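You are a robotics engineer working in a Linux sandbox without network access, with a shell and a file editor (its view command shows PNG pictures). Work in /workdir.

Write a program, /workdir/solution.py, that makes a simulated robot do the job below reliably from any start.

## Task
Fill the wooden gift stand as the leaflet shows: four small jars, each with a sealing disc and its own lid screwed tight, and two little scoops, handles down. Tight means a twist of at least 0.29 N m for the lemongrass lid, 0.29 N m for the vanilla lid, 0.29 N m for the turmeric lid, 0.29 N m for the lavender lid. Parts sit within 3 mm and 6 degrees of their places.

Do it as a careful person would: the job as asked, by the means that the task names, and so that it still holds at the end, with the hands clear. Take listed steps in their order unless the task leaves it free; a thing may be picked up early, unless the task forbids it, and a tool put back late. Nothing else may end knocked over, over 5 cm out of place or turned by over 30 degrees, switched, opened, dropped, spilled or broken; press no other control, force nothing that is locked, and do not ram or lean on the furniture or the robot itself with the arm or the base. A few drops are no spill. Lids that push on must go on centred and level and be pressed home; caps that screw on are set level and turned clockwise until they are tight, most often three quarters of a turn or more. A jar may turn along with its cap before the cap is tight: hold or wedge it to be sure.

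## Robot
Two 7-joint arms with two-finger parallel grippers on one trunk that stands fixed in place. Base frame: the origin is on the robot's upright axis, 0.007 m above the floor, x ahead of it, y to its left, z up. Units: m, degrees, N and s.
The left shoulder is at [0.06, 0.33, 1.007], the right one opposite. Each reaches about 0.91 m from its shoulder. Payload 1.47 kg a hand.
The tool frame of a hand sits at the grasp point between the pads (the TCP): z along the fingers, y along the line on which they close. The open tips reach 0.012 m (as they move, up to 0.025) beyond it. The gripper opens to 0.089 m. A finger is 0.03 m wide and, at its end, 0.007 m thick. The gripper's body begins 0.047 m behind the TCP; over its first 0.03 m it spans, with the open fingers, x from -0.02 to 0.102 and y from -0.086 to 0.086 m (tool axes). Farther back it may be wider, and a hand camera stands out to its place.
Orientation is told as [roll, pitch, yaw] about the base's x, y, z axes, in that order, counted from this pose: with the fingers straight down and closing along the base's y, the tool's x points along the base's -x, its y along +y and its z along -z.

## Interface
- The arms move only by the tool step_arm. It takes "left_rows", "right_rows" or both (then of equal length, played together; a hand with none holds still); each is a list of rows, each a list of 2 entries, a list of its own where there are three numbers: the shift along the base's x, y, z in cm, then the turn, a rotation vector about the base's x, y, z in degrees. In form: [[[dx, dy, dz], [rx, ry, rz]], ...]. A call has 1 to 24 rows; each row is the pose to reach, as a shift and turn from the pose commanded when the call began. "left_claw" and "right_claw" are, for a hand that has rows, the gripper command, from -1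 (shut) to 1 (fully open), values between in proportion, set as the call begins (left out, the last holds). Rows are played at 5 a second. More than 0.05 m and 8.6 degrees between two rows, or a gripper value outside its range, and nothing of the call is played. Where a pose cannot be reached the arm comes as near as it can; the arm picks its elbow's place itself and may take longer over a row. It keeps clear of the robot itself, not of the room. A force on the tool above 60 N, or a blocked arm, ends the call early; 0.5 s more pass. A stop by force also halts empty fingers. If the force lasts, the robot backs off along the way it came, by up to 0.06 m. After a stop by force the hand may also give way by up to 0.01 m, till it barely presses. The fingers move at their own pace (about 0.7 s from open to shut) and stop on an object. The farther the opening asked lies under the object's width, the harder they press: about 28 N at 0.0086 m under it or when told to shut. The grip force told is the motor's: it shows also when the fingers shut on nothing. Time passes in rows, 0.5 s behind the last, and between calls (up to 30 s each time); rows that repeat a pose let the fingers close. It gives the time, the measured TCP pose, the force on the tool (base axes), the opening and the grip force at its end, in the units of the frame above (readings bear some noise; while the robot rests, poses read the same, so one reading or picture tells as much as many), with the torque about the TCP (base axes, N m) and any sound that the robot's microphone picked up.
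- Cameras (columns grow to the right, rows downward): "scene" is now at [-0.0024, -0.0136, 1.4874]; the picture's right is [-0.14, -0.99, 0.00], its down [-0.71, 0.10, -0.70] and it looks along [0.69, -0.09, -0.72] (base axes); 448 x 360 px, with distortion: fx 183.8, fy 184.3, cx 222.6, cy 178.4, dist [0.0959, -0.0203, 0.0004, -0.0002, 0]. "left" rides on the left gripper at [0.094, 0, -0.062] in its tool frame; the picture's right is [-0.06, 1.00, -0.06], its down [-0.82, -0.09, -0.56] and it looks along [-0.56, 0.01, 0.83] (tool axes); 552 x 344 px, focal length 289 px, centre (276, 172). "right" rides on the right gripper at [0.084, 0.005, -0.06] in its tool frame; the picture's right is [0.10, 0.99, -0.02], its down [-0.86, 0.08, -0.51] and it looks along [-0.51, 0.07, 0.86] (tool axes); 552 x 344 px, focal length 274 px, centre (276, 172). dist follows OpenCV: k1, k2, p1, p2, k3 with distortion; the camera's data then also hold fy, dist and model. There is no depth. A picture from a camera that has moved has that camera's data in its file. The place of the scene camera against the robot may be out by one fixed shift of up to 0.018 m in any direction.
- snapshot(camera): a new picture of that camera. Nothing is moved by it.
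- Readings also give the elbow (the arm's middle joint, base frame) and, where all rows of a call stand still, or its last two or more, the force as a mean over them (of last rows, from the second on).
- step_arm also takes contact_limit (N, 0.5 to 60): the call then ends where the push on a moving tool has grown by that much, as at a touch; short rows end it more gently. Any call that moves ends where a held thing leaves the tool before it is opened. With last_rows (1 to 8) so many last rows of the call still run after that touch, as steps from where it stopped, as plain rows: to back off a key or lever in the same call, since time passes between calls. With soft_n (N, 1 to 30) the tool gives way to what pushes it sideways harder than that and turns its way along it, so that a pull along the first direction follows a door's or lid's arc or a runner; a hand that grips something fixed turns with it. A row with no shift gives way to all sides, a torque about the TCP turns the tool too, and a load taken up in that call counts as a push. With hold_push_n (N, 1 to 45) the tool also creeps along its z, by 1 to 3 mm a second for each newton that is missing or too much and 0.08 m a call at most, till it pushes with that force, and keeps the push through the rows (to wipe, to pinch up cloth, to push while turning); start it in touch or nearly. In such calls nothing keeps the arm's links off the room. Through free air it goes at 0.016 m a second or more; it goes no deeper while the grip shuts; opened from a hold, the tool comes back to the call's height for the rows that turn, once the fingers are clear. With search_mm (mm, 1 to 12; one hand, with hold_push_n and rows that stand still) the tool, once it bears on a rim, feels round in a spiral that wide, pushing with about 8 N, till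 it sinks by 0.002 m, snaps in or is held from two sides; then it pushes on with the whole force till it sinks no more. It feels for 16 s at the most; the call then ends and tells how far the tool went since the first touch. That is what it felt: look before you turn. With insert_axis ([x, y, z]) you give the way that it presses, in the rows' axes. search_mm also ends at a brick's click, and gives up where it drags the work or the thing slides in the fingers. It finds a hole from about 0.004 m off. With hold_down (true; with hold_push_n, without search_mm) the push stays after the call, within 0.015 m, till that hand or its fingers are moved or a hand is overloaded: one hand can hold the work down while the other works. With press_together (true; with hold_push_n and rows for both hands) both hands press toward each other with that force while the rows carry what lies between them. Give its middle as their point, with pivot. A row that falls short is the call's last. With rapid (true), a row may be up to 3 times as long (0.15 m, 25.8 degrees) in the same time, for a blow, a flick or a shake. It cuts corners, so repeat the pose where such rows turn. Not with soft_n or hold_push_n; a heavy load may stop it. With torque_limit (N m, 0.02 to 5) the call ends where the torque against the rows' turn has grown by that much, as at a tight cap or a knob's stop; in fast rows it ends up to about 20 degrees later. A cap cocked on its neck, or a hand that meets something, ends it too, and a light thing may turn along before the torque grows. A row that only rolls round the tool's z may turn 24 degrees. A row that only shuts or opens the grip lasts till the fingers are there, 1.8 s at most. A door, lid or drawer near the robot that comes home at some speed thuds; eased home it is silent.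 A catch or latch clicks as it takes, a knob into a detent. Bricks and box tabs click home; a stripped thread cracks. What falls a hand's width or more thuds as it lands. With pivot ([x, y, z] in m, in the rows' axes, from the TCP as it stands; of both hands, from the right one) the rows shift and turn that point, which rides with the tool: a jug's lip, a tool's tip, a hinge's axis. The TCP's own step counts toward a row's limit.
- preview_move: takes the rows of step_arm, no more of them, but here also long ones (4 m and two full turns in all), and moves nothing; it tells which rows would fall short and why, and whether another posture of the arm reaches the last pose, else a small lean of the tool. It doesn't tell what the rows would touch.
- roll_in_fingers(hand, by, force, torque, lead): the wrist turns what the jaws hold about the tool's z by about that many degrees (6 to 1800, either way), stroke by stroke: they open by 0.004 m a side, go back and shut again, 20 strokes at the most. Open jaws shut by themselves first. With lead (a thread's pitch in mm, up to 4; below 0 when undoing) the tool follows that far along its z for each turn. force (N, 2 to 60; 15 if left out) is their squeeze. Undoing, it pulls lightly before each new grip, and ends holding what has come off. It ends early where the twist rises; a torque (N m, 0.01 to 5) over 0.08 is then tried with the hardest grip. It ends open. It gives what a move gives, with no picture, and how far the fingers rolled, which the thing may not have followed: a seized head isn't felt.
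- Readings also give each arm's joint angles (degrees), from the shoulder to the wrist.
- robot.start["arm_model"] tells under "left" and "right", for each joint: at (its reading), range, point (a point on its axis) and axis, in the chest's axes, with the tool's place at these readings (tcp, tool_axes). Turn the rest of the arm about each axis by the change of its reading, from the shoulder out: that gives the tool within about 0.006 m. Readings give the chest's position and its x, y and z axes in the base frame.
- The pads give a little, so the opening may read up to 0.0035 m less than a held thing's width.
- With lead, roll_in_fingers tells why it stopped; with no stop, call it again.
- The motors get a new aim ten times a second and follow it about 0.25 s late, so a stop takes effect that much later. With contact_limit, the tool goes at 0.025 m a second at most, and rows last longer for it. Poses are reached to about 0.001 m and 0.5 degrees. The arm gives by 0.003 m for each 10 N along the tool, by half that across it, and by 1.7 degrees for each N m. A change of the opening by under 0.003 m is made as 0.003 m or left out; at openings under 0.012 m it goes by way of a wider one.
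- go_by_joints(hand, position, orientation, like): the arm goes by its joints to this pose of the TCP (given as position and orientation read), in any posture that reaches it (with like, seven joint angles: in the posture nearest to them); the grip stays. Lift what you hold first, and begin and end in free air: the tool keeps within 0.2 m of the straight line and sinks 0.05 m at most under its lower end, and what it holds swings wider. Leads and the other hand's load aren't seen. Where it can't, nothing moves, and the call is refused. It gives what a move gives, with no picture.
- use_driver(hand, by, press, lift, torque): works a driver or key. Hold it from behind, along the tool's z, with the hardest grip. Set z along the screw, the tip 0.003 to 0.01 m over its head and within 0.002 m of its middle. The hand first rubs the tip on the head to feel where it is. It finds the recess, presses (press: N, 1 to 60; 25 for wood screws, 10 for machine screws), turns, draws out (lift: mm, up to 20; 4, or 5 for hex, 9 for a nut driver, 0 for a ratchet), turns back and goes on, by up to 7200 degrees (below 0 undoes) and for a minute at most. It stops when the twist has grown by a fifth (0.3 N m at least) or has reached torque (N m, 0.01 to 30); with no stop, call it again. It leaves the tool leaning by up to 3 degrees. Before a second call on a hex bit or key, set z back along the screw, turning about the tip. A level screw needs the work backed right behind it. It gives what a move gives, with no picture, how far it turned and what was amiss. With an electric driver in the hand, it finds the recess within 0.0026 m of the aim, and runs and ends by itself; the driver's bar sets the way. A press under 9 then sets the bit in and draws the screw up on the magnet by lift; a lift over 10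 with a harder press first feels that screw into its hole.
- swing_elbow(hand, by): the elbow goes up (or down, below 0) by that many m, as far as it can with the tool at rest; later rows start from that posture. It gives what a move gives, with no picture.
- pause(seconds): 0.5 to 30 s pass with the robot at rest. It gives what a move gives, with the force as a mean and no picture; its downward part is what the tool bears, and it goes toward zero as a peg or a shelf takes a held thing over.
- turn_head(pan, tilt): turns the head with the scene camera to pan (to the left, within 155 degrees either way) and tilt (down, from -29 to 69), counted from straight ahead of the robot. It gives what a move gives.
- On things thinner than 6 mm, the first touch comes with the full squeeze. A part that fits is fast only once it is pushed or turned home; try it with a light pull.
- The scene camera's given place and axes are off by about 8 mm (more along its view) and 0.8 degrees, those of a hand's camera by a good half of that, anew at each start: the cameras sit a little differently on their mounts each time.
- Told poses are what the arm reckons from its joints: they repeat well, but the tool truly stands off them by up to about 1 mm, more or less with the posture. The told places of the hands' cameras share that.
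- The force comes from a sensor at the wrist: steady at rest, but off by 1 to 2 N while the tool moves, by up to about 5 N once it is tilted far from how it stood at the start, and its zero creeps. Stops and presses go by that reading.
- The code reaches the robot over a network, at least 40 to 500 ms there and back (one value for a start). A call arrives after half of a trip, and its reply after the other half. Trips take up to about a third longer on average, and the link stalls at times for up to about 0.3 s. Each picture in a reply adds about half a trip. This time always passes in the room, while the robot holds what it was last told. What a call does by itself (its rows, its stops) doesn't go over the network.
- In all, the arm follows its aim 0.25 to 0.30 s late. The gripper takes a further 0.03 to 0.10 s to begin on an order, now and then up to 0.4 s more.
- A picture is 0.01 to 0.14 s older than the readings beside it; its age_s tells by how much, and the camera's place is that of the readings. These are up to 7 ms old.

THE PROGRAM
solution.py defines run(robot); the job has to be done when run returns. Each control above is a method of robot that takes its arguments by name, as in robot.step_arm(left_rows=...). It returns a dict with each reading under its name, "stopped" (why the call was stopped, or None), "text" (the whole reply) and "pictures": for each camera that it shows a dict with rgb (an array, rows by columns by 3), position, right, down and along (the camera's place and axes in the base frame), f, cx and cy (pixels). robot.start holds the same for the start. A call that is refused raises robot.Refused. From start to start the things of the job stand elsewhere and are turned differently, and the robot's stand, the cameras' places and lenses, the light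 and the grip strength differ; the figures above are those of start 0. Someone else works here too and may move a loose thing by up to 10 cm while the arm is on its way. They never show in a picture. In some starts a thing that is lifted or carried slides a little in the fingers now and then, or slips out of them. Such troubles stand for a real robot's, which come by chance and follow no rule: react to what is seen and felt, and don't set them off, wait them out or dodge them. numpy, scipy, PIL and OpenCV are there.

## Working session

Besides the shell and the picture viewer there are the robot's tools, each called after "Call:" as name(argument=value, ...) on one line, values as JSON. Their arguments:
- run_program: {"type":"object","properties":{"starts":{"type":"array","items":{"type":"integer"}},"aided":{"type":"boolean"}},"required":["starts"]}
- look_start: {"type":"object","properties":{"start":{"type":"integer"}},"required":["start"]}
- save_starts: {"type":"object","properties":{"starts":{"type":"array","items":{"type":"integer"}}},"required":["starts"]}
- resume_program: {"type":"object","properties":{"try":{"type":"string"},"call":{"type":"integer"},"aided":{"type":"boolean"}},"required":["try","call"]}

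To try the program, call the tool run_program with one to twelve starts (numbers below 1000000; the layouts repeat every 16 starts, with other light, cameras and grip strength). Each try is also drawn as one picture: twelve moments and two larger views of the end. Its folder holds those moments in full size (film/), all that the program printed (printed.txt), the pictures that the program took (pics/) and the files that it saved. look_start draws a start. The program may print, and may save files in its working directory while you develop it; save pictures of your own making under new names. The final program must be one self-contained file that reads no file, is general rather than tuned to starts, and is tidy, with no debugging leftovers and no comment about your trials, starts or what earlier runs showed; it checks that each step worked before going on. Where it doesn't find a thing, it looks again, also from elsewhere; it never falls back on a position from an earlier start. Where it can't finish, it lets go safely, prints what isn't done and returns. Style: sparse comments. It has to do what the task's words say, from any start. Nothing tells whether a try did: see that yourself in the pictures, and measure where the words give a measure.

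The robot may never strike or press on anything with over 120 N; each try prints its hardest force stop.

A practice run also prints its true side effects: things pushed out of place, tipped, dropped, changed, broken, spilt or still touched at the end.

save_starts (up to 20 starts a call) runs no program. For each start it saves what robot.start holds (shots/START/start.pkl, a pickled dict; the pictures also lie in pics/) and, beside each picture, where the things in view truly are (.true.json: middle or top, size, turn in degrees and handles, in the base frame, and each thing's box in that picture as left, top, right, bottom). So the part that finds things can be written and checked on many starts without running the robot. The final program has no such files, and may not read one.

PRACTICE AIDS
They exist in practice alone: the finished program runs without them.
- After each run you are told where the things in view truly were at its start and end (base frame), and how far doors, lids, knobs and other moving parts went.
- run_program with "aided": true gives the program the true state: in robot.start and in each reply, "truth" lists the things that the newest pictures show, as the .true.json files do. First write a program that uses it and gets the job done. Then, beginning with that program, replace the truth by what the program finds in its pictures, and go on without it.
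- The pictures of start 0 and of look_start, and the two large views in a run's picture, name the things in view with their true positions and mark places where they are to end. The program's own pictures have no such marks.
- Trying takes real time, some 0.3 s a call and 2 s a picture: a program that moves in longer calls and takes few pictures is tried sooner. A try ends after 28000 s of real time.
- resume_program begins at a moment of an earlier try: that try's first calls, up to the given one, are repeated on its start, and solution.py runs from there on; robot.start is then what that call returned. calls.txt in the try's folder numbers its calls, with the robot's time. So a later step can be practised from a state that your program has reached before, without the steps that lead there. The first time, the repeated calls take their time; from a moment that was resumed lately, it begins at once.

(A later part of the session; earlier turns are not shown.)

```bash
cd /workdir && ls && cat build.sh && wc -l src/*.py dev/*.py && cat src/a_core.py
```

```text
__pycache__
build.sh
dev
pics
runs
shots
solution.py
src
start0
tmp
#!/bin/bash
# build.sh final | build.sh dev [extra.py]
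cd /workdir
if [ "$1" = final ]; then cat src/*.py | grep -v '#DBG' > solution.py; else cat src/*.py dev/hooks.py $2 > solution.py; fi
(cat src/*.py; printf '\nEXTRA={}\ndef note(*a): pass\ndef true_err(*a): return ""\n') > dev/lib.py
python3 -m py_compile solution.py
   288 src/a_core.py
   166 src/b_vision.py
   253 src/c_things.py
   159 src/d_room.py
   298 src/e_job.py
    55 dev/base0.py
    53 dev/collect.py
    29 dev/evalspot.py
    53 dev/hooks.py
  1168 dev/lib.py
    32 dev/off.py
    12 dev/settle.py
    12 dev/tile.py
  2578 total
"""Fills the gift stand in the leaflet's order: jars, sealing discs, lids, scoops."""
from dataclasses import dataclass, field, replace
from functools import cached_property, lru_cache
from itertools import permutations, product

import cv2
import numpy as np
from scipy.ndimage import gaussian_filter1d, maximum_filter
from scipy.optimize import least_squares, linear_sum_assignment
from scipy.spatial.transform import Rotation

UP = np.array([0.0, 0.0, 1.0])
SIDES = ("left", "right")
FLAVOURS = ("lemongrass", "vanilla", "turmeric", "lavender")

# Dimensions of the kit, in metres.
RADIUS = {"jar": 0.027, "disc": 0.025, "lid": 0.0285, "scoop": 0.0095}
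HEIGHT = {"jar": 0.046, "disc": 0.0092, "lid": 0.013, "scoop": 0.070}
CIRCLES = {"jar": ((0.0444, 0.0257), (0.034, 0.0234)), "disc": ((0.009, 0.0252),),
           "lid": ((0.0135, 0.0177), (0.0126, 0.0284)), "scoop": ((0.057, 0.00773),)}
COLOURED = {"jar": (0.036, 0.006, 0.017), "disc": (0.009, 0.019, 0.023),
            "lid": (0.013, 0.020, 0.026), "scoop": (0.054, 0.002, 0.007)}
SEAT = {"jar": -0.012, "disc": 0.0258, "lid": 0.025, "scoop": -0.012}
SCOOP_SLANT = 1.39
STAND_HALF, STAND_HEIGHT = np.array([0.12, 0.09]), 0.018
POCKETS, POCKET_RADIUS = list(product((-0.0425, 0.0425), repeat=2)), 0.0276
DOT_RADIUS, DOT_DEPTH = 0.020, 0.0115
HOLES, HOLE_RADIUS = [(-0.105, 0.0), (0.105, 0.0)], 0.008
LEAFLET_WIDTH, LEAFLET_DEPTH, LEAFLET_HEIGHT = 0.42, 0.186, 0.265
BOARD_HEIGHT = 0.008
WORKTOP_GUESS = 0.9

# Tints under neutral light, with the stand's wood as the measure of brightness.
WOOD = np.array([0.18, 0.38, 0.0])
PAINTS = dict(zip(FLAVOURS, np.array([[-0.42, 0.52, -0.5], [0.12, 0.83, 0.1], [0.6, 1.2, -0.2], [0.28, -0.4, -0.5]])))
SCRUBS = dict(zip(FLAVOURS, np.array([[0.13, 0.59, -0.7], [0.24, 0.43, -0.3], [0.49, 0.88, -0.4], [0.24, -0.03, -0.6]])))
TINT_WEIGHTS = np.array([1.0, 0.5, 0.2])
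CLEAR_ENOUGH = {"jar": 0.54, "disc": 0.78, "lid": 0.65, "scoop": 0.69}

# How each kind is handled.
GRASP_HEIGHTS = {"jar": (0.018, 0.012), "disc": (0.002, 0.0065), "lid": (0.002, 0.007), "scoop": (0.03, 0.014)}
OPENING = {"jar": 0.067, "disc": 0.060, "lid": 0.067, "scoop": 0.033}
SQUEEZE = {"jar": 0.0, "disc": 0.049, "lid": 0.0, "scoop": 0.0}
LANDING = {"jar": (0, 0.012), "disc": (0.0062, 0.006), "lid": (0.0043, 0.0045), "scoop": (0, 0.012)}
THREAD_TURN = 370
PECKS = [np.zeros(3)] + [radius * np.array([np.cos(a), np.sin(a), 0]) for radius, count in ((0.0011, 6), (0.0022, 10))
                         for a in np.linspace(0, 2 * np.pi, count, endpoint=False)]
SUPPLIES = {"left": ("jar", "scoop"), "right": ("disc", "lid")}
SURVEY_SPOTS = ((0, 0.27), (-0.09, 0.2), (0.09, 0.2), (0.09, 0.36), (-0.09, 0.36), (0, 0.08), (0, 0.46))
SETUP_VIEWS = ((0.3, 0, 30, 0), (0.25, 0, 50, 0), (0.24, 25, 30, 25), (0.26, 0, 10, 95),
               (0.23, 0, 5, 0), (0.24, -25, 30, -25), (0.26, 0, 10, -95))

FULL_OPENING = 0.089
UPPER_ARM, FOREARM, WRIST_OFFSET, HAND_LENGTH = 0.2977, 0.351, 0.076, 0.2468


class Trouble(Exception):
    """A step did not work."""


def unit(v):
    return v / max(np.linalg.norm(v), 1e-9)


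def flat(v):
    return np.array([v[0], v[1], 0.0])


def gap(a, b):
    return float(np.hypot(a[0] - b[0], a[1] - b[1]))


def heading(yaw):
    return np.array([np.cos(np.radians(yaw)), np.sin(np.radians(yaw)), 0.0])


def bearing(v):
    return float(np.degrees(np.arctan2(v[1], v[0])))


def angle(a, b):
    return float(np.degrees(np.arccos(np.clip(unit(a) @ unit(b), -1, 1))))


def turn(rotvec):
    return Rotation.from_rotvec(rotvec, degrees=True).as_matrix()


def rotvec(R):
    return Rotation.from_matrix(R).as_rotvec(degrees=True)


def align(a, b):
    return turn(unit(np.cross(a, b)) * angle(a, b))


def attitude(yaw, tilt, spin=0.0):
    """Tool axes with the fingers leaning by tilt toward yaw, the camera on that side."""
    return Rotation.from_euler("ZYZ", [yaw, -tilt, spin], degrees=True).as_matrix() * [1, -1, -1]


def between(a, b, share):
    return a[0] + (b[0] - a[0]) * share, turn(rotvec(b[1] @ a[1].T) * share) @ a[1]


def raised(pose, by):
    return pose[0] + by * UP, pose[1]


def path(start, goals, step):
    poses = []
    for goal in goals:
        count = max(np.linalg.norm(goal[0] - start[0]) / step, np.linalg.norm(rotvec(goal[1] @ start[1].T)) / 7, 1)
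        poses += [between(start, goal, share) for share in np.linspace(0, 1, int(np.ceil(count)) + 1)[1:]]
        poses.append(goal)
        start = goal
    return poses


def arc(pose, centre, by, step):
    """The poses of a hand that turns about the upright through centre."""
    turns = [turn(a * UP) for a in np.linspace(0, by, int(np.ceil(abs(by) / step)) + 1)[1:]]
    return [(centre + T @ (pose[0] - centre), T @ pose[1]) for T in turns]


def tip_reach(opening):
    """How far the fingertips stand beyond the TCP; they swing on 55 mm links."""
    return np.sqrt(0.055 ** 2 - (opening / 2 - 0.009) ** 2) - 0.030


def finger_boxes(opening):
    y, z = opening / 2, tip_reach(opening)
    boxes = [((-0.015, 0.015), (y, y + 0.007), (z - 0.038, z)),
             ((-0.009, 0.009), (y + 0.004, y + 0.0125), (z - 0.042, z - 0.008)),
             ((-0.014, 0.014), (y + 0.002, y + 0.018), (z - 0.058, z - 0.042))]
    return boxes + [(bx, (-by[1], -by[0]), bz) for bx, by, bz in boxes]


@lru_cache(maxsize=None)
def hand_points(opening_mm):
    """Points on the hand in its tool frame, each with the room it needs."""
    opening = opening_mm / 1000

    def box(spans, step, room):
        axes = [np.linspace(a, b, int(np.ceil((b - a) / step)) + 1) for a, b in spans]
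        return [(*q, room) for q in product(*axes) if any(c in span for c, span in zip(q, spans))]

    points = [q for spans in finger_boxes(opening) for q in box(spans, 0.008, 0.0)]
    y, z = opening / 2, tip_reach(opening)
    for sign, share in product((-1, 1), np.linspace(0, 1, 7)):
        points.append((0, sign * (y + 0.011 + 0.031 * share), z - 0.047 - 0.028 * share, 0.010))
    points += box(((-0.022, 0.022), (-0.052, 0.052), (-0.09, -0.047)), 0.015, 0.004)
    points += box(((-0.035, 0.035), (-0.048, 0.048), (-0.15, -0.09)), 0.025, 0.006)
    points += box(((-0.055, -0.03), (-0.015, 0.015), (-0.12, -0.08)), 0.015, 0.004)
    points += box(((0.075, 0.112), (-0.018, 0.018), (-0.095, -0.058)), 0.013, 0.004)
    points += [(0, 0, -back, 0.058) for back in np.arange(0.16, 0.29, 0.03)]
    return np.array(points)


def grasp_pose(point, yaw, tilt, width, touch):
    """The pose that holds an upright cylinder with the pads' lowest corner level with point.

    The pads are centred on its axis at the height touch above that corner."""
    R, slope = attitude(yaw, tilt), np.tan(np.radians(max(tilt, 1)))
    back = touch * slope
    ahead = min(touch / slope, 0.03 * np.hypot(1, slope) - back)
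    return point - (ahead - back) / 2 * heading(yaw) - R @ [-0.015, 0, tip_reach(width)], R


class Arm:
    def __init__(self, robot, readings, side):
        self.robot, self.readings, self.side = robot, readings, side
        model = robot.start["arm_model"][side]
        self.shoulder = np.array(readings["chest position"]) + model["point"][0]
        self.roll_sense = np.sign(np.dot(model["axis"][6], model["tool_axes"][2]))
        self.aim, self.aim_trust = self.pose, 1
        picture, (p, R) = robot.start["pictures"][side], self.pose
        self.eye, self.gaze = (picture["position"] - p) @ R, picture["along"] @ R
        self.camera_fix = np.zeros(6)
        self.cast = np.zeros(3)
        self.load = None
        sign = 1 if side == "left" else -1
        self.rest = (self.shoulder + [0.30, sign * 0.08, 0.21], attitude(0, 5))

    def read(self, name):
        return np.array(self.readings[f"{self.side}_{name}"], float)

    @property
    def pose(self):
        R = Rotation.from_euler("xyz", self.read("orientation"), degrees=True).as_matrix()
        return self.read("position"), R * [-1, 1, -1]

    @property
    def opening(self):
        return float(self.read("grip_width"))

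    @property
    def squeeze(self):
        return float(self.read("gripper_force"))

    def unwound(self):
        """The tool's axes with the last joint in the middle of its range."""
        return self.pose[1] @ turn(-self.read("joint angles")[6] * self.roll_sense * UP)

    def bearing_of(self, point):
        return bearing(point - self.shoulder)

    def posture(self, pose):
        """With the elbow up: wrist, elbow and a cost that grows toward the arm's limits."""
        p, R = pose
        z = R[:, 2]
        flange = p - HAND_LENGTH * z
        fore = unit(flat(flange - self.shoulder)) - 0.5 * UP
        offset = np.zeros(3)
        for _ in range(6):
            offset = unit(offset + unit(fore - z * (fore @ z)))
            wrist = flange - WRIST_OFFSET * offset
            span = np.linalg.norm(wrist - self.shoulder)
            line = (wrist - self.shoulder) / span
            along = min((span ** 2 + UPPER_ARM ** 2 - FOREARM ** 2) / (2 * span), UPPER_ARM)
            rise = np.sqrt(max(UPPER_ARM ** 2 - along ** 2, 0))
            elbow = self.shoulder + along * line + rise * unit(UP - line * line[2])
            fore = unit(wrist - elbow)
            fore = unit(fore - 0.226 * unit(UP - fore * fore[2]))
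        bend = angle(fore, z)
        twist = angle(z - fore * (fore @ z), fore * fore[2] - UP)
        roll = angle(offset, R[:, 0])
        if not 0.2 < span < 0.640 or bend < 12 or twist > 145 or roll > 160:
            return wrist, elbow, np.inf
        cost = (max(span - 0.615, 0) / 0.012) ** 2 + (max(32 - bend, 0) / 12) ** 2
        return wrist, elbow, cost + (max(twist - 100, 0) / 30) ** 2 + (max(roll - 130, 0) / 20) ** 2

    def strain(self, pose):
        return self.posture(pose)[2]

    def call(self, control, **arguments):
        try:
            reply = getattr(self.robot, control)(**arguments)
        except self.robot.Refused as refusal:
            raise Trouble(f"{control} was refused: {refusal}") from None
        self.readings.update(reply)
        return reply

    def rebase(self):
        self.aim, self.aim_trust = self.pose, 1

    def play(self, poses, opening=None, **options):
        """Runs the tool through poses. Returns why it stopped early, or None."""
        for first in range(0, len(poses), 24):
            batch = poses[first:first + 24]
            p0, R0 = self.aim
            options[f"{self.side}_rows"] = [[(100 * (p - p0)).tolist(), rotvec(R @ R0.T).tolist()]
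                                            for p, R in batch]
            if opening is not None:
                options[f"{self.side}_claw"] = float(np.clip(2 * opening / FULL_OPENING - 1, -1, 1))
            stopped = self.call("step_arm", **options)["stopped"]
            if stopped:
                self.rebase()
                return stopped
            self.aim = batch[-1]
        # The commanded pose is not told: after a stop it is averaged from the readings.
        if np.linalg.norm(self.read("contact_force")) < 3:
            self.aim_trust = min(self.aim_trust + 1, 6)
            self.aim = between(self.aim, self.pose, 1 / self.aim_trust)
        return None

    def move(self, *goals, step=0.04, **options):
        return self.play(path(self.aim, goals, step), **options)

    def grip(self, opening):
        return self.play([self.aim] * 2, opening)

    def look(self):
        return View(self, self.call("snapshot", camera=self.side)["pictures"][self.side])

    def hold(self, part):
        p, R = self.pose
        self.load = replace(part, foot=(part.foot - p) @ R, axis=part.axis @ R, yaw=part.yaw - bearing(R[:, 1]))

    def held(self, pose=None):
        p, R = pose or self.pose
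        return replace(self.load, foot=p + R @ self.load.foot, axis=R @ self.load.axis,
                       yaw=self.load.yaw + bearing(R[:, 1]))

    def bringing(self, foot, R):
        """The pose next to R that stands the load upright on foot."""
        R = align(R @ self.load.axis, UP) @ R
        return foot - R @ self.load.foot, R
```

```bash
cd /workdir && cat src/b_vision.py src/c_things.py
```

```text
class View:
    """A picture from a hand's camera."""

    def __init__(self, arm, picture):
        self.arm, self.tool = arm, arm.pose
        self.rgb = picture["rgb"].astype(np.float32)
        self.told_place = np.array(picture["position"], float)
        self.told_axes = np.stack([picture["right"], picture["down"], picture["along"]], 1)
        self.focal, self.centre = picture["f"], np.array([picture["cx"], picture["cy"]])
        self.correct(arm.camera_fix)
        self.free = np.ones(self.rgb.shape[:2], np.uint8)
        for spans in finger_boxes(arm.opening):
            self.hide(self.tool[0] + np.array(list(product(*spans))) @ self.tool[1].T)

    def correct(self, fix):
        self.place = self.told_place + self.told_axes @ fix[:3]
        self.axes = self.told_axes @ turn(fix[3:])

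    def hide(self, corners):
        outline = cv2.convexHull(np.round(self.project(corners)).astype(np.int32))
        cv2.fillConvexPoly(self.free, outline, 0)
        cv2.polylines(self.free, [outline], True, 0, 7)

    def project(self, points):
        local = (points - self.place) @ self.axes
        pixels = self.centre + self.focal * local[..., :2] / np.maximum(local[..., 2:], 0.005)
        return np.clip(pixels, -5000, 5000)

    def pick(self, pixels, image):
        at = pixels.astype(np.float32)
        values = cv2.remap(image, at, None, cv2.INTER_LINEAR, borderMode=cv2.BORDER_REPLICATE)
        return values, cv2.remap(self.free, at, None, cv2.INTER_NEAREST) > 0

    def sample(self, points):
        """Colours at a grid of points, and which of the points are in view."""
        return self.pick(self.project(points), self.rgb)

    def cross(self, edges):
        """Where short pieces of edge appear, and the way across each."""
        start, end = np.moveaxis(self.project(edges), -2, 0)
        across = (end - start)[..., ::-1] * [1, -1]
        return start, across / (np.linalg.norm(across, axis=-1, keepdims=True) + 1e-9)

    @cached_property
    def grain(self):
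        return np.stack(edge_field(self.rgb), -1)

    def match(self, edges):
        """For many outlines at once, how well each piece runs along an edge of the picture."""
        at, across = self.cross(edges)
        grain, seen = self.pick(at, self.grain)
        x, y = across[..., 0], across[..., 1]
        return (grain[..., 0] * (y * y - x * x) + grain[..., 1] * 2 * x * y) * seen, seen

    def trace(self, edges, reach, lit):
        """The picture's edge next to each piece. With lit, only edges that are lighter on the left."""
        at, across = self.cross(edges)
        reach = max(reach * self.focal / np.linalg.norm(edges[:, 0].mean(0) - self.place), 1.2)
        offsets = np.arange(-reach - 2, reach + 2.01, 0.125)
        colours, seen = self.pick(at[:, None] + across[:, None] * offsets[:, None], self.rgb)
        slope = gaussian_filter1d(8 * colours, 4, axis=1, order=1, mode="nearest")
        slope = gaussian_filter1d(slope, 0.7, axis=0)
        strength = np.linalg.norm(slope, axis=-1)
        crest = (strength >= np.roll(strength, 1, 1)) & (strength > np.roll(strength, -1, 1))
        merit = strength * crest * (abs(offsets) <= reach) * np.exp(-0.5 * (offsets / reach) ** 2)
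        if lit:
            merit *= slope.sum(-1) > 0
        good = seen.all(1) & (merit.max(1) > 2)
        return good, (at + across * offsets[merit.argmax(1), None])[good], across[good]


def edge_field(rgb):
    """The doubled direction of the edge at each pixel, of length 1 where it is distinct."""
    log = cv2.GaussianBlur(np.log(rgb + 12), (0, 0), 0.8)
    a, b = np.gradient(log, axis=(0, 1))
    weight = 1 / ((a * a + b * b).sum(-1) + 0.04 ** 2)
    return (a * a - b * b).sum(-1) * weight, 2 * (a * b).sum(-1) * weight


def spokes(axis=UP, count=72):
    turns = np.linspace(0, 2 * np.pi, count, endpoint=False)
    return np.stack([np.cos(turns), np.sin(turns), 0 * turns], 1) @ align(UP, axis).T


def polar(centre, radii, axis=UP):
    return centre + spokes(axis)[:, None] * np.asarray(radii)[None, :, None]


def colour_of(view, centre, inner, outer, axis=UP):
    colours, seen = view.sample(polar(centre, np.linspace(inner, outer, 6), axis))
    return np.median(colours[seen], 0) if seen.mean() > 0.3 else None


def tint(rgb):
    """Red against green, yellow against blue, and brightness."""
    red, green, blue = np.log(np.asarray(rgb) + 6.0)
    return np.array([red - green, (red + green) / 2 - blue, (red + green) / 2])


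class Plan:
    """A view redrawn as from straight above on a level plane, a millimetre to the pixel."""

    def __init__(self, view, centre, half):
        steps = np.arange(-round(half * 1000), round(half * 1000) + 1) / 1000
        x, y = np.meshgrid(steps, steps, indexing="ij")
        self.points = centre + np.stack([x, y, 0 * x], -1)
        colours, seen = view.sample(self.points)
        self.seen = cv2.erode(seen.astype(np.float32), np.ones((3, 3)))
        self.edges = [self.seen * part for part in edge_field(colours)]

    def rings(self, radius, width=0.8):
        """For each pixel, how much of a circle of this radius about it runs along edges."""
        steps = np.arange(-int(radius * 1000) - 4, int(radius * 1000) + 5)
        x, y = np.meshgrid(steps, steps, indexing="ij")
        band = np.exp(-0.5 * ((np.hypot(x, y) - radius * 1000) / width) ** 2)
        band /= band.sum()
        twice = 2 * np.arctan2(y, x)

        def spread(image, kernel):
            return cv2.filter2D(image, -1, kernel.astype(np.float32), borderType=cv2.BORDER_CONSTANT)

        score = spread(self.edges[0], band * np.cos(twice)) + spread(self.edges[1], band * np.sin(twice))
        return score / np.maximum(spread(self.seen, band), 0.7)

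    def peaks(self, score, least, count=20, apart=15):
        score, found = score.copy(), []
        while len(found) < count and score.max() > least:
            i, j = np.unravel_index(score.argmax(), score.shape)
            found.append((float(score[i, j]), self.points[i, j]))
            cv2.circle(score, (int(j), int(i)), apart, 0, -1)
        return found


def circle(centre, radius, count=72):
    """Pieces of edge, each a point and a point just beyond it; the inside is on their left."""
    out = spokes(UP, count)
    return centre + np.stack([out * radius, out * radius + 0.001 * np.cross(UP, out)], 1)


def line(a, b, count):
    points = np.linspace(a, b, count + 2)[1:-1]
    return np.stack([points, points + 0.001 * unit(b - a)], 1)


def fit(views, outline, slack, reach, lit=False):
    """Shifts a model until its edges lie on those in the views.

    outline(change) gives the edges; slack tells how far each entry of change may be out.
    Returns the change and the share of the edges that was found."""
    slack = np.array(slack, float)
    x = np.zeros(len(slack))

    def misses(x):
        edges = outline(x * slack)
        return np.concatenate([((view.project(edges[good, 0]) - found) * across).sum(1)
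                               for view, (good, found, across) in zip(views, traces)])

    for within, spread in ((reach, 1.5), (max(reach * 0.6, 0.0012), 0.7), (0.0012, 0.4)):
        traces = [view.trace(outline(x * slack), within, lit) for view in views]
        if sum(good.sum() for good, _, _ in traces) < 16:
            return x * slack, 0.0
        x = least_squares(lambda x: np.r_[misses(x), 0.4 * x], x, loss="cauchy", f_scale=spread,
                          max_nfev=25).x
    return x * slack, float((abs(misses(x)) < 0.8).sum() / sum(len(good) for good, _, _ in traces))


@dataclass(eq=False)
class Part:
    kind: str
    foot: np.ndarray
    axis: np.ndarray = field(default_factory=UP.copy)
    flavour: str = ""
    yaw: float = 0.0
    support: float = 0.0
    tint: np.ndarray = None

    def at(self, height):
        return self.foot + height * self.axis

    @property
    def top(self):
        return self.at(HEIGHT[self.kind])

    def distance(self, points):
        d = points - self.foot
        along = d @ self.axis
        out = np.sqrt(np.maximum((d * d).sum(-1) - along ** 2, 0)) - RADIUS[self.kind]
        over = abs(along - HEIGHT[self.kind] / 2) - HEIGHT[self.kind] / 2
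        return np.hypot(np.maximum(out, 0), np.maximum(over, 0)) + np.minimum(np.maximum(out, over), 0)

    def edges(self, count=72):
        """The circles that show from above; a scoop shows the slanted mouth of its bowl."""
        edges = np.concatenate([circle(z * UP, r, count) for z, r in CIRCLES[self.kind]])
        if self.kind == "scoop":
            edges = (edges + SCOOP_SLANT * UP * (edges @ heading(self.yaw))[..., None])[:, ::-1]
        return self.foot + edges @ align(UP, self.axis).T


def refine(part, views, reach=0.003, height=0.006, lean=0.0):
    """The part fitted to its edges, with its height and lean free by about so much."""
    level = CIRCLES[part.kind][0][0]

    def changed(d):
        axis = turn([d[3], d[4], 0]) @ part.axis
        return replace(part, foot=part.at(level) + d[:3] - level * axis, axis=axis, yaw=part.yaw + d[5])

    views = [view for view in views if view.sample(part.edges())[1].mean() > 0.5]
    change, support = fit(views, lambda d: changed(d).edges(), (0.02, 0.02, height, lean, lean, 40), reach,
                          lit=part.kind == "scoop")
    return replace(changed(change), support=support)


def search(part, views, span, rises=(0.0,), yaws=(0.0,)):
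    """The part moved to where its edges show best, on a grid about its place."""
    steps = np.arange(-span, span + 1e-6, 0.001)
    shifts = np.array(list(product(steps, steps, rises)))
    found = []
    for yaw in part.yaw + np.array(yaws):
        matches = [view.match(replace(part, yaw=yaw).edges(32) + shifts[:, None, None]) for view in views]
        score = sum(m.mean(1) for m, _ in matches) / np.maximum(sum(s.mean(1) for _, s in matches), 0.6 * len(views))
        found.append(replace(part, foot=part.foot + shifts[score.argmax()], yaw=yaw, support=score.max()))
    return max(found, key=lambda part: part.support)


def shade(part, views, height, inner, outer):
    """The tint of a ring on a part, freed of each camera's cast."""
    colours = [(colour_of(view, part.at(height), inner, outer, part.axis), view) for view in views]
    tints = [tint(colour) - view.arm.cast for colour, view in colours if colour is not None]
    return np.median(tints, 0) if tints else np.full(3, np.nan)


def tint_of(part, views):
    return shade(part, views, *COLOURED[part.kind])


def looks_right(part):
    vivid = np.hypot(part.tint[0], part.tint[1] - 0.05)
    return {"jar": vivid >= 0, "disc": vivid < 0.5, "lid": vivid > 0.25, "scoop": part.tint[1] > 0.15}[part.kind]


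def name_tints(tints, palette):
    """Pairs tints with the names of a palette, each name once: {index: name}."""
    names = list(palette)
    costs = [[np.sum((TINT_WEIGHTS * (t - palette[name])) ** 2) for name in names] for t in tints]
    return {i: names[j] for i, j in zip(*linear_sum_assignment(np.reshape(costs, (len(tints), len(names)))))}


def spot(kind, views, centre, half):
    """Upright parts of a kind about centre, up to a board's height above it; the clearest first."""
    total, seen = 0, 0
    for view, (height, radius) in product(views, CIRCLES[kind]):
        plan = Plan(view, centre + (height + 0.006) * UP, half)
        score = plan.rings(radius, 2.0 if kind == "scoop" else 1.0)
        total, seen = total + maximum_filter(score, 5) * plan.seen, seen + plan.seen
    score = total / np.maximum(seen, 0.6 * len(views) * len(CIRCLES[kind]))
    found = []
    for _, place in plan.peaks(score, 0.3, 14, round(1000 * RADIUS[kind])):
        rough = search(Part(kind, flat(place) + centre[2] * UP), views, 0.006,
                       np.linspace(0, BOARD_HEIGHT, 3), range(0, 360, 20) if kind == "scoop" else [0])
        part = refine(rough, views, 0.002, lean=8 if kind in ("disc", "lid") else 0)
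        part = replace(part, support=(part.support + rough.support) / 2, tint=tint_of(part, views))
        part.dbg = (rough.support, part.tint[0], part.tint[1])  #DBG
        if part.support > CLEAR_ENOUGH[kind] and looks_right(part):
            found.append(part)
    found.sort(key=lambda part: -part.support)
    return [p for i, p in enumerate(found) if all(gap(p.foot, q.foot) > 1.6 * RADIUS[kind] for q in found[:i])]


@dataclass
class Stand:
    centre: np.ndarray
    yaw: float
    sites: dict = field(default_factory=dict)
    filled: set = field(default_factory=set)

    def at(self, x, y, z=0.0):
        return self.centre + x * heading(self.yaw) + y * heading(self.yaw + 90) + z * UP

    @property
    def table(self):
        return self.centre[2] - STAND_HEIGHT

    def seat(self, kind, site):
        """A part as it sits when it is home."""
        return Part(kind, self.at(*site, SEAT[kind]))

    def parts(self):
        return [self.seat(kind, site) for kind, site in self.filled]

    def distance(self, points):
        local = (points - self.at(0, 0, -STAND_HEIGHT)) @ turn(self.yaw * UP)
        out = abs(local) - [*STAND_HALF, STAND_HEIGHT]
        return np.linalg.norm(np.maximum(out, 0), axis=-1) + np.minimum(out.max(-1), 0)

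    def marks(self):
        """The circles that show on it: place on the stand and radius."""
        marks = [((*site, 0), HOLE_RADIUS) for site in HOLES if ("scoop", site) not in self.filled]
        for site in POCKETS:
            circles = [(-DOT_DEPTH, DOT_RADIUS), (0, POCKET_RADIUS)]
            for kind in ("jar", "disc", "lid"):
                if (kind, site) in self.filled:
                    circles = [(SEAT[kind] + height, radius) for height, radius in CIRCLES[kind]]
            marks += [((*site, height), radius) for height, radius in circles]
        return marks

    def edges(self):
        """The edges of the wood itself, on the stand's own axes."""
        corners = [np.r_[STAND_HALF * signs, 0] for signs in ((1, 1), (-1, 1), (-1, -1), (1, -1))]
        sides = [line(corners[i - 1], corners[i], 30) for i in range(4)]
        return np.concatenate(sides + [circle(np.array(at), r, 40) for at, r in self.marks() if at[2] <= 0])


def spot_stand(view, stand, half, yaws, least=0.55):
    """The stand, slid and turned to where its round marks are in this view."""
    @lru_cache(maxsize=None)
    def rings(height, radius):
        plan = Plan(view, stand.centre + height * UP, half)
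        return maximum_filter(plan.rings(radius, 1.0), 5) * plan.seen + 0.3 * (1 - plan.seen)

    marks, best = stand.marks(), None
    for yaw in yaws:
        turned = replace(stand, yaw=yaw)
        score = sum(np.roll(rings(at[2], radius), np.round(1000 * (stand.centre - turned.at(*at))[:2]).astype(int),
                            (0, 1)) for at, radius in marks) / len(marks)
        score = cv2.blur(score, (3, 3))
        if score.max() > least:
            shift = np.array(np.unravel_index(score.argmax(), score.shape)) / 1000 - half
            best, least = replace(turned, centre=stand.centre + flat(shift)), score.max()
    if len(yaws) > 1: note("spot_stand", least)  #DBG
    return best


def refine_stand(views, stand, reach):
    edges = stand.edges()
    change, support = fit(views, lambda d: stand.centre + flat(d) + edges @ turn((stand.yaw + d[2]) * UP).T,
                          (0.01, 0.01, 5), reach)
    moved = replace(stand, centre=stand.centre + flat(change), yaw=stand.yaw + change[2])
    shown = np.mean([view.sample(moved.centre + edges @ turn(moved.yaw * UP).T)[1] for view in views])
    return moved, support / max(shown, 0.2)


def mark_pixels(view, stand, marks, reach):
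    """Where the centres of the stand's round marks appear in a view."""
    found = []
    for mark, radius in marks:
        centre, ring = stand.at(*mark), circle(np.zeros(3), radius)
        (x, y, growth), support = fit([view], lambda d: centre + flat(d) + ring * (1 + d[2]),
                                      (0.02, 0.02, 0.1), reach)
        if support > 0.6 and abs(growth) < 0.04 + 10 * reach:
            found.append((view, mark, view.project(centre + [x, y, 0])))
    return found


def calibrate(views, stand):
    """Solves for the camera's true seat on its hand together with the pose of the empty stand."""
    scale = np.array([0.005] * 3 + [0.6] * 3 + [0.03] * 3 + [5.0])

    def apply(x):
        d = x * scale
        for view in views:
            view.correct(d[:6])
        return replace(stand, centre=stand.centre + d[6:9], yaw=stand.yaw + d[9])

    def misses(x):
        moved = apply(x)
        return np.concatenate([view.project(moved.at(*mark)) - pixel for view, mark, pixel in found])

    dots = [mark for mark in stand.marks() if mark[1] == DOT_RADIUS]
    found = [m for view in views
             for m in mark_pixels(view, spot_stand(view, stand, 0.15, [stand.yaw]) or stand, dots, 0.004)]
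    x = np.zeros(10)
    for _ in range(3):
        if len({id(view) for view, _, _ in found}) < 5:
            raise Trouble("the stand's marks were not seen well enough to set up the camera")
        x = least_squares(lambda x: np.r_[misses(x), 0.3 * x], x, loss="soft_l1", f_scale=0.4).x
        moved = apply(x)
        found = [m for view in views for m in mark_pixels(view, moved, stand.marks(), 0.002)]
    note("calib", len(found), np.round(x * scale, 4), np.median(abs(misses(x))))  #DBG
    if len(found) < 5 * len(views) or np.median(abs(misses(x))) > 0.45:
        raise Trouble("the views of the stand do not agree")
    return (x * scale)[:6], moved


@dataclass
class Leaflet:
    corner: np.ndarray
    yaw: float

    def distance(self, points):
        x, y, z = ((points - self.corner) @ turn(self.yaw * UP)).T
        face = (z * LEAFLET_DEPTH - x * LEAFLET_HEIGHT) / np.hypot(LEAFLET_DEPTH, LEAFLET_HEIGHT)
        profile = np.max([face, x - LEAFLET_DEPTH - 0.01, z - LEAFLET_HEIGHT], 0)
        side = np.maximum(-y, y - LEAFLET_WIDTH)
        outside = np.hypot(np.maximum(profile, 0), np.maximum(side, 0))
        return outside + np.minimum(np.maximum(profile, side), 0) - 0.004


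def spot_leaflet(views, near):
    """A white sheet on an easel, found by its lower and its right border."""
    slope, wide = np.array([LEAFLET_DEPTH, 0, LEAFLET_HEIGHT]), np.array([0, LEAFLET_WIDTH, 0])
    border = np.r_[np.linspace(0.03, 0.6, 10)[:, None] * wide, np.linspace(0.04, 0.9, 14)[:, None] * slope]
    inward = np.r_[[unit(slope)] * 10, [unit(wide)] * 14]
    whites = [np.log(cv2.GaussianBlur(view.rgb.min(-1), (0, 0), 1) + 10) for view in views]
    leaflet = Leaflet(near, 0.0)
    for step, count, yaws in ((0.005, 40, np.arange(-24, 25, 2)), (0.001, 12, np.arange(-3, 3.1, 0.5))):
        steps = step * np.arange(-count, count + 1)
        corners, best = leaflet.corner + np.array(list(product(steps, steps, [0]))), 0.0
        for yaw in leaflet.yaw + yaws:
            score = 0
            for view, white in zip(views, whites):
                (inside, seen), (outside, also) = [
                    view.pick(view.project(corners[:, None] + (border + way * inward) @ turn(yaw * UP).T), white)
                    for way in (step / 2 + 0.002, -step / 2 - 0.002)]
                score += (np.tanh((inside - outside) / 0.4) * (seen & also)).mean(1) / len(views)
            if score.max() > best:
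                leaflet, best = Leaflet(corners[score.argmax()], yaw), score.max()
    return leaflet if best > 0.42 else None
```

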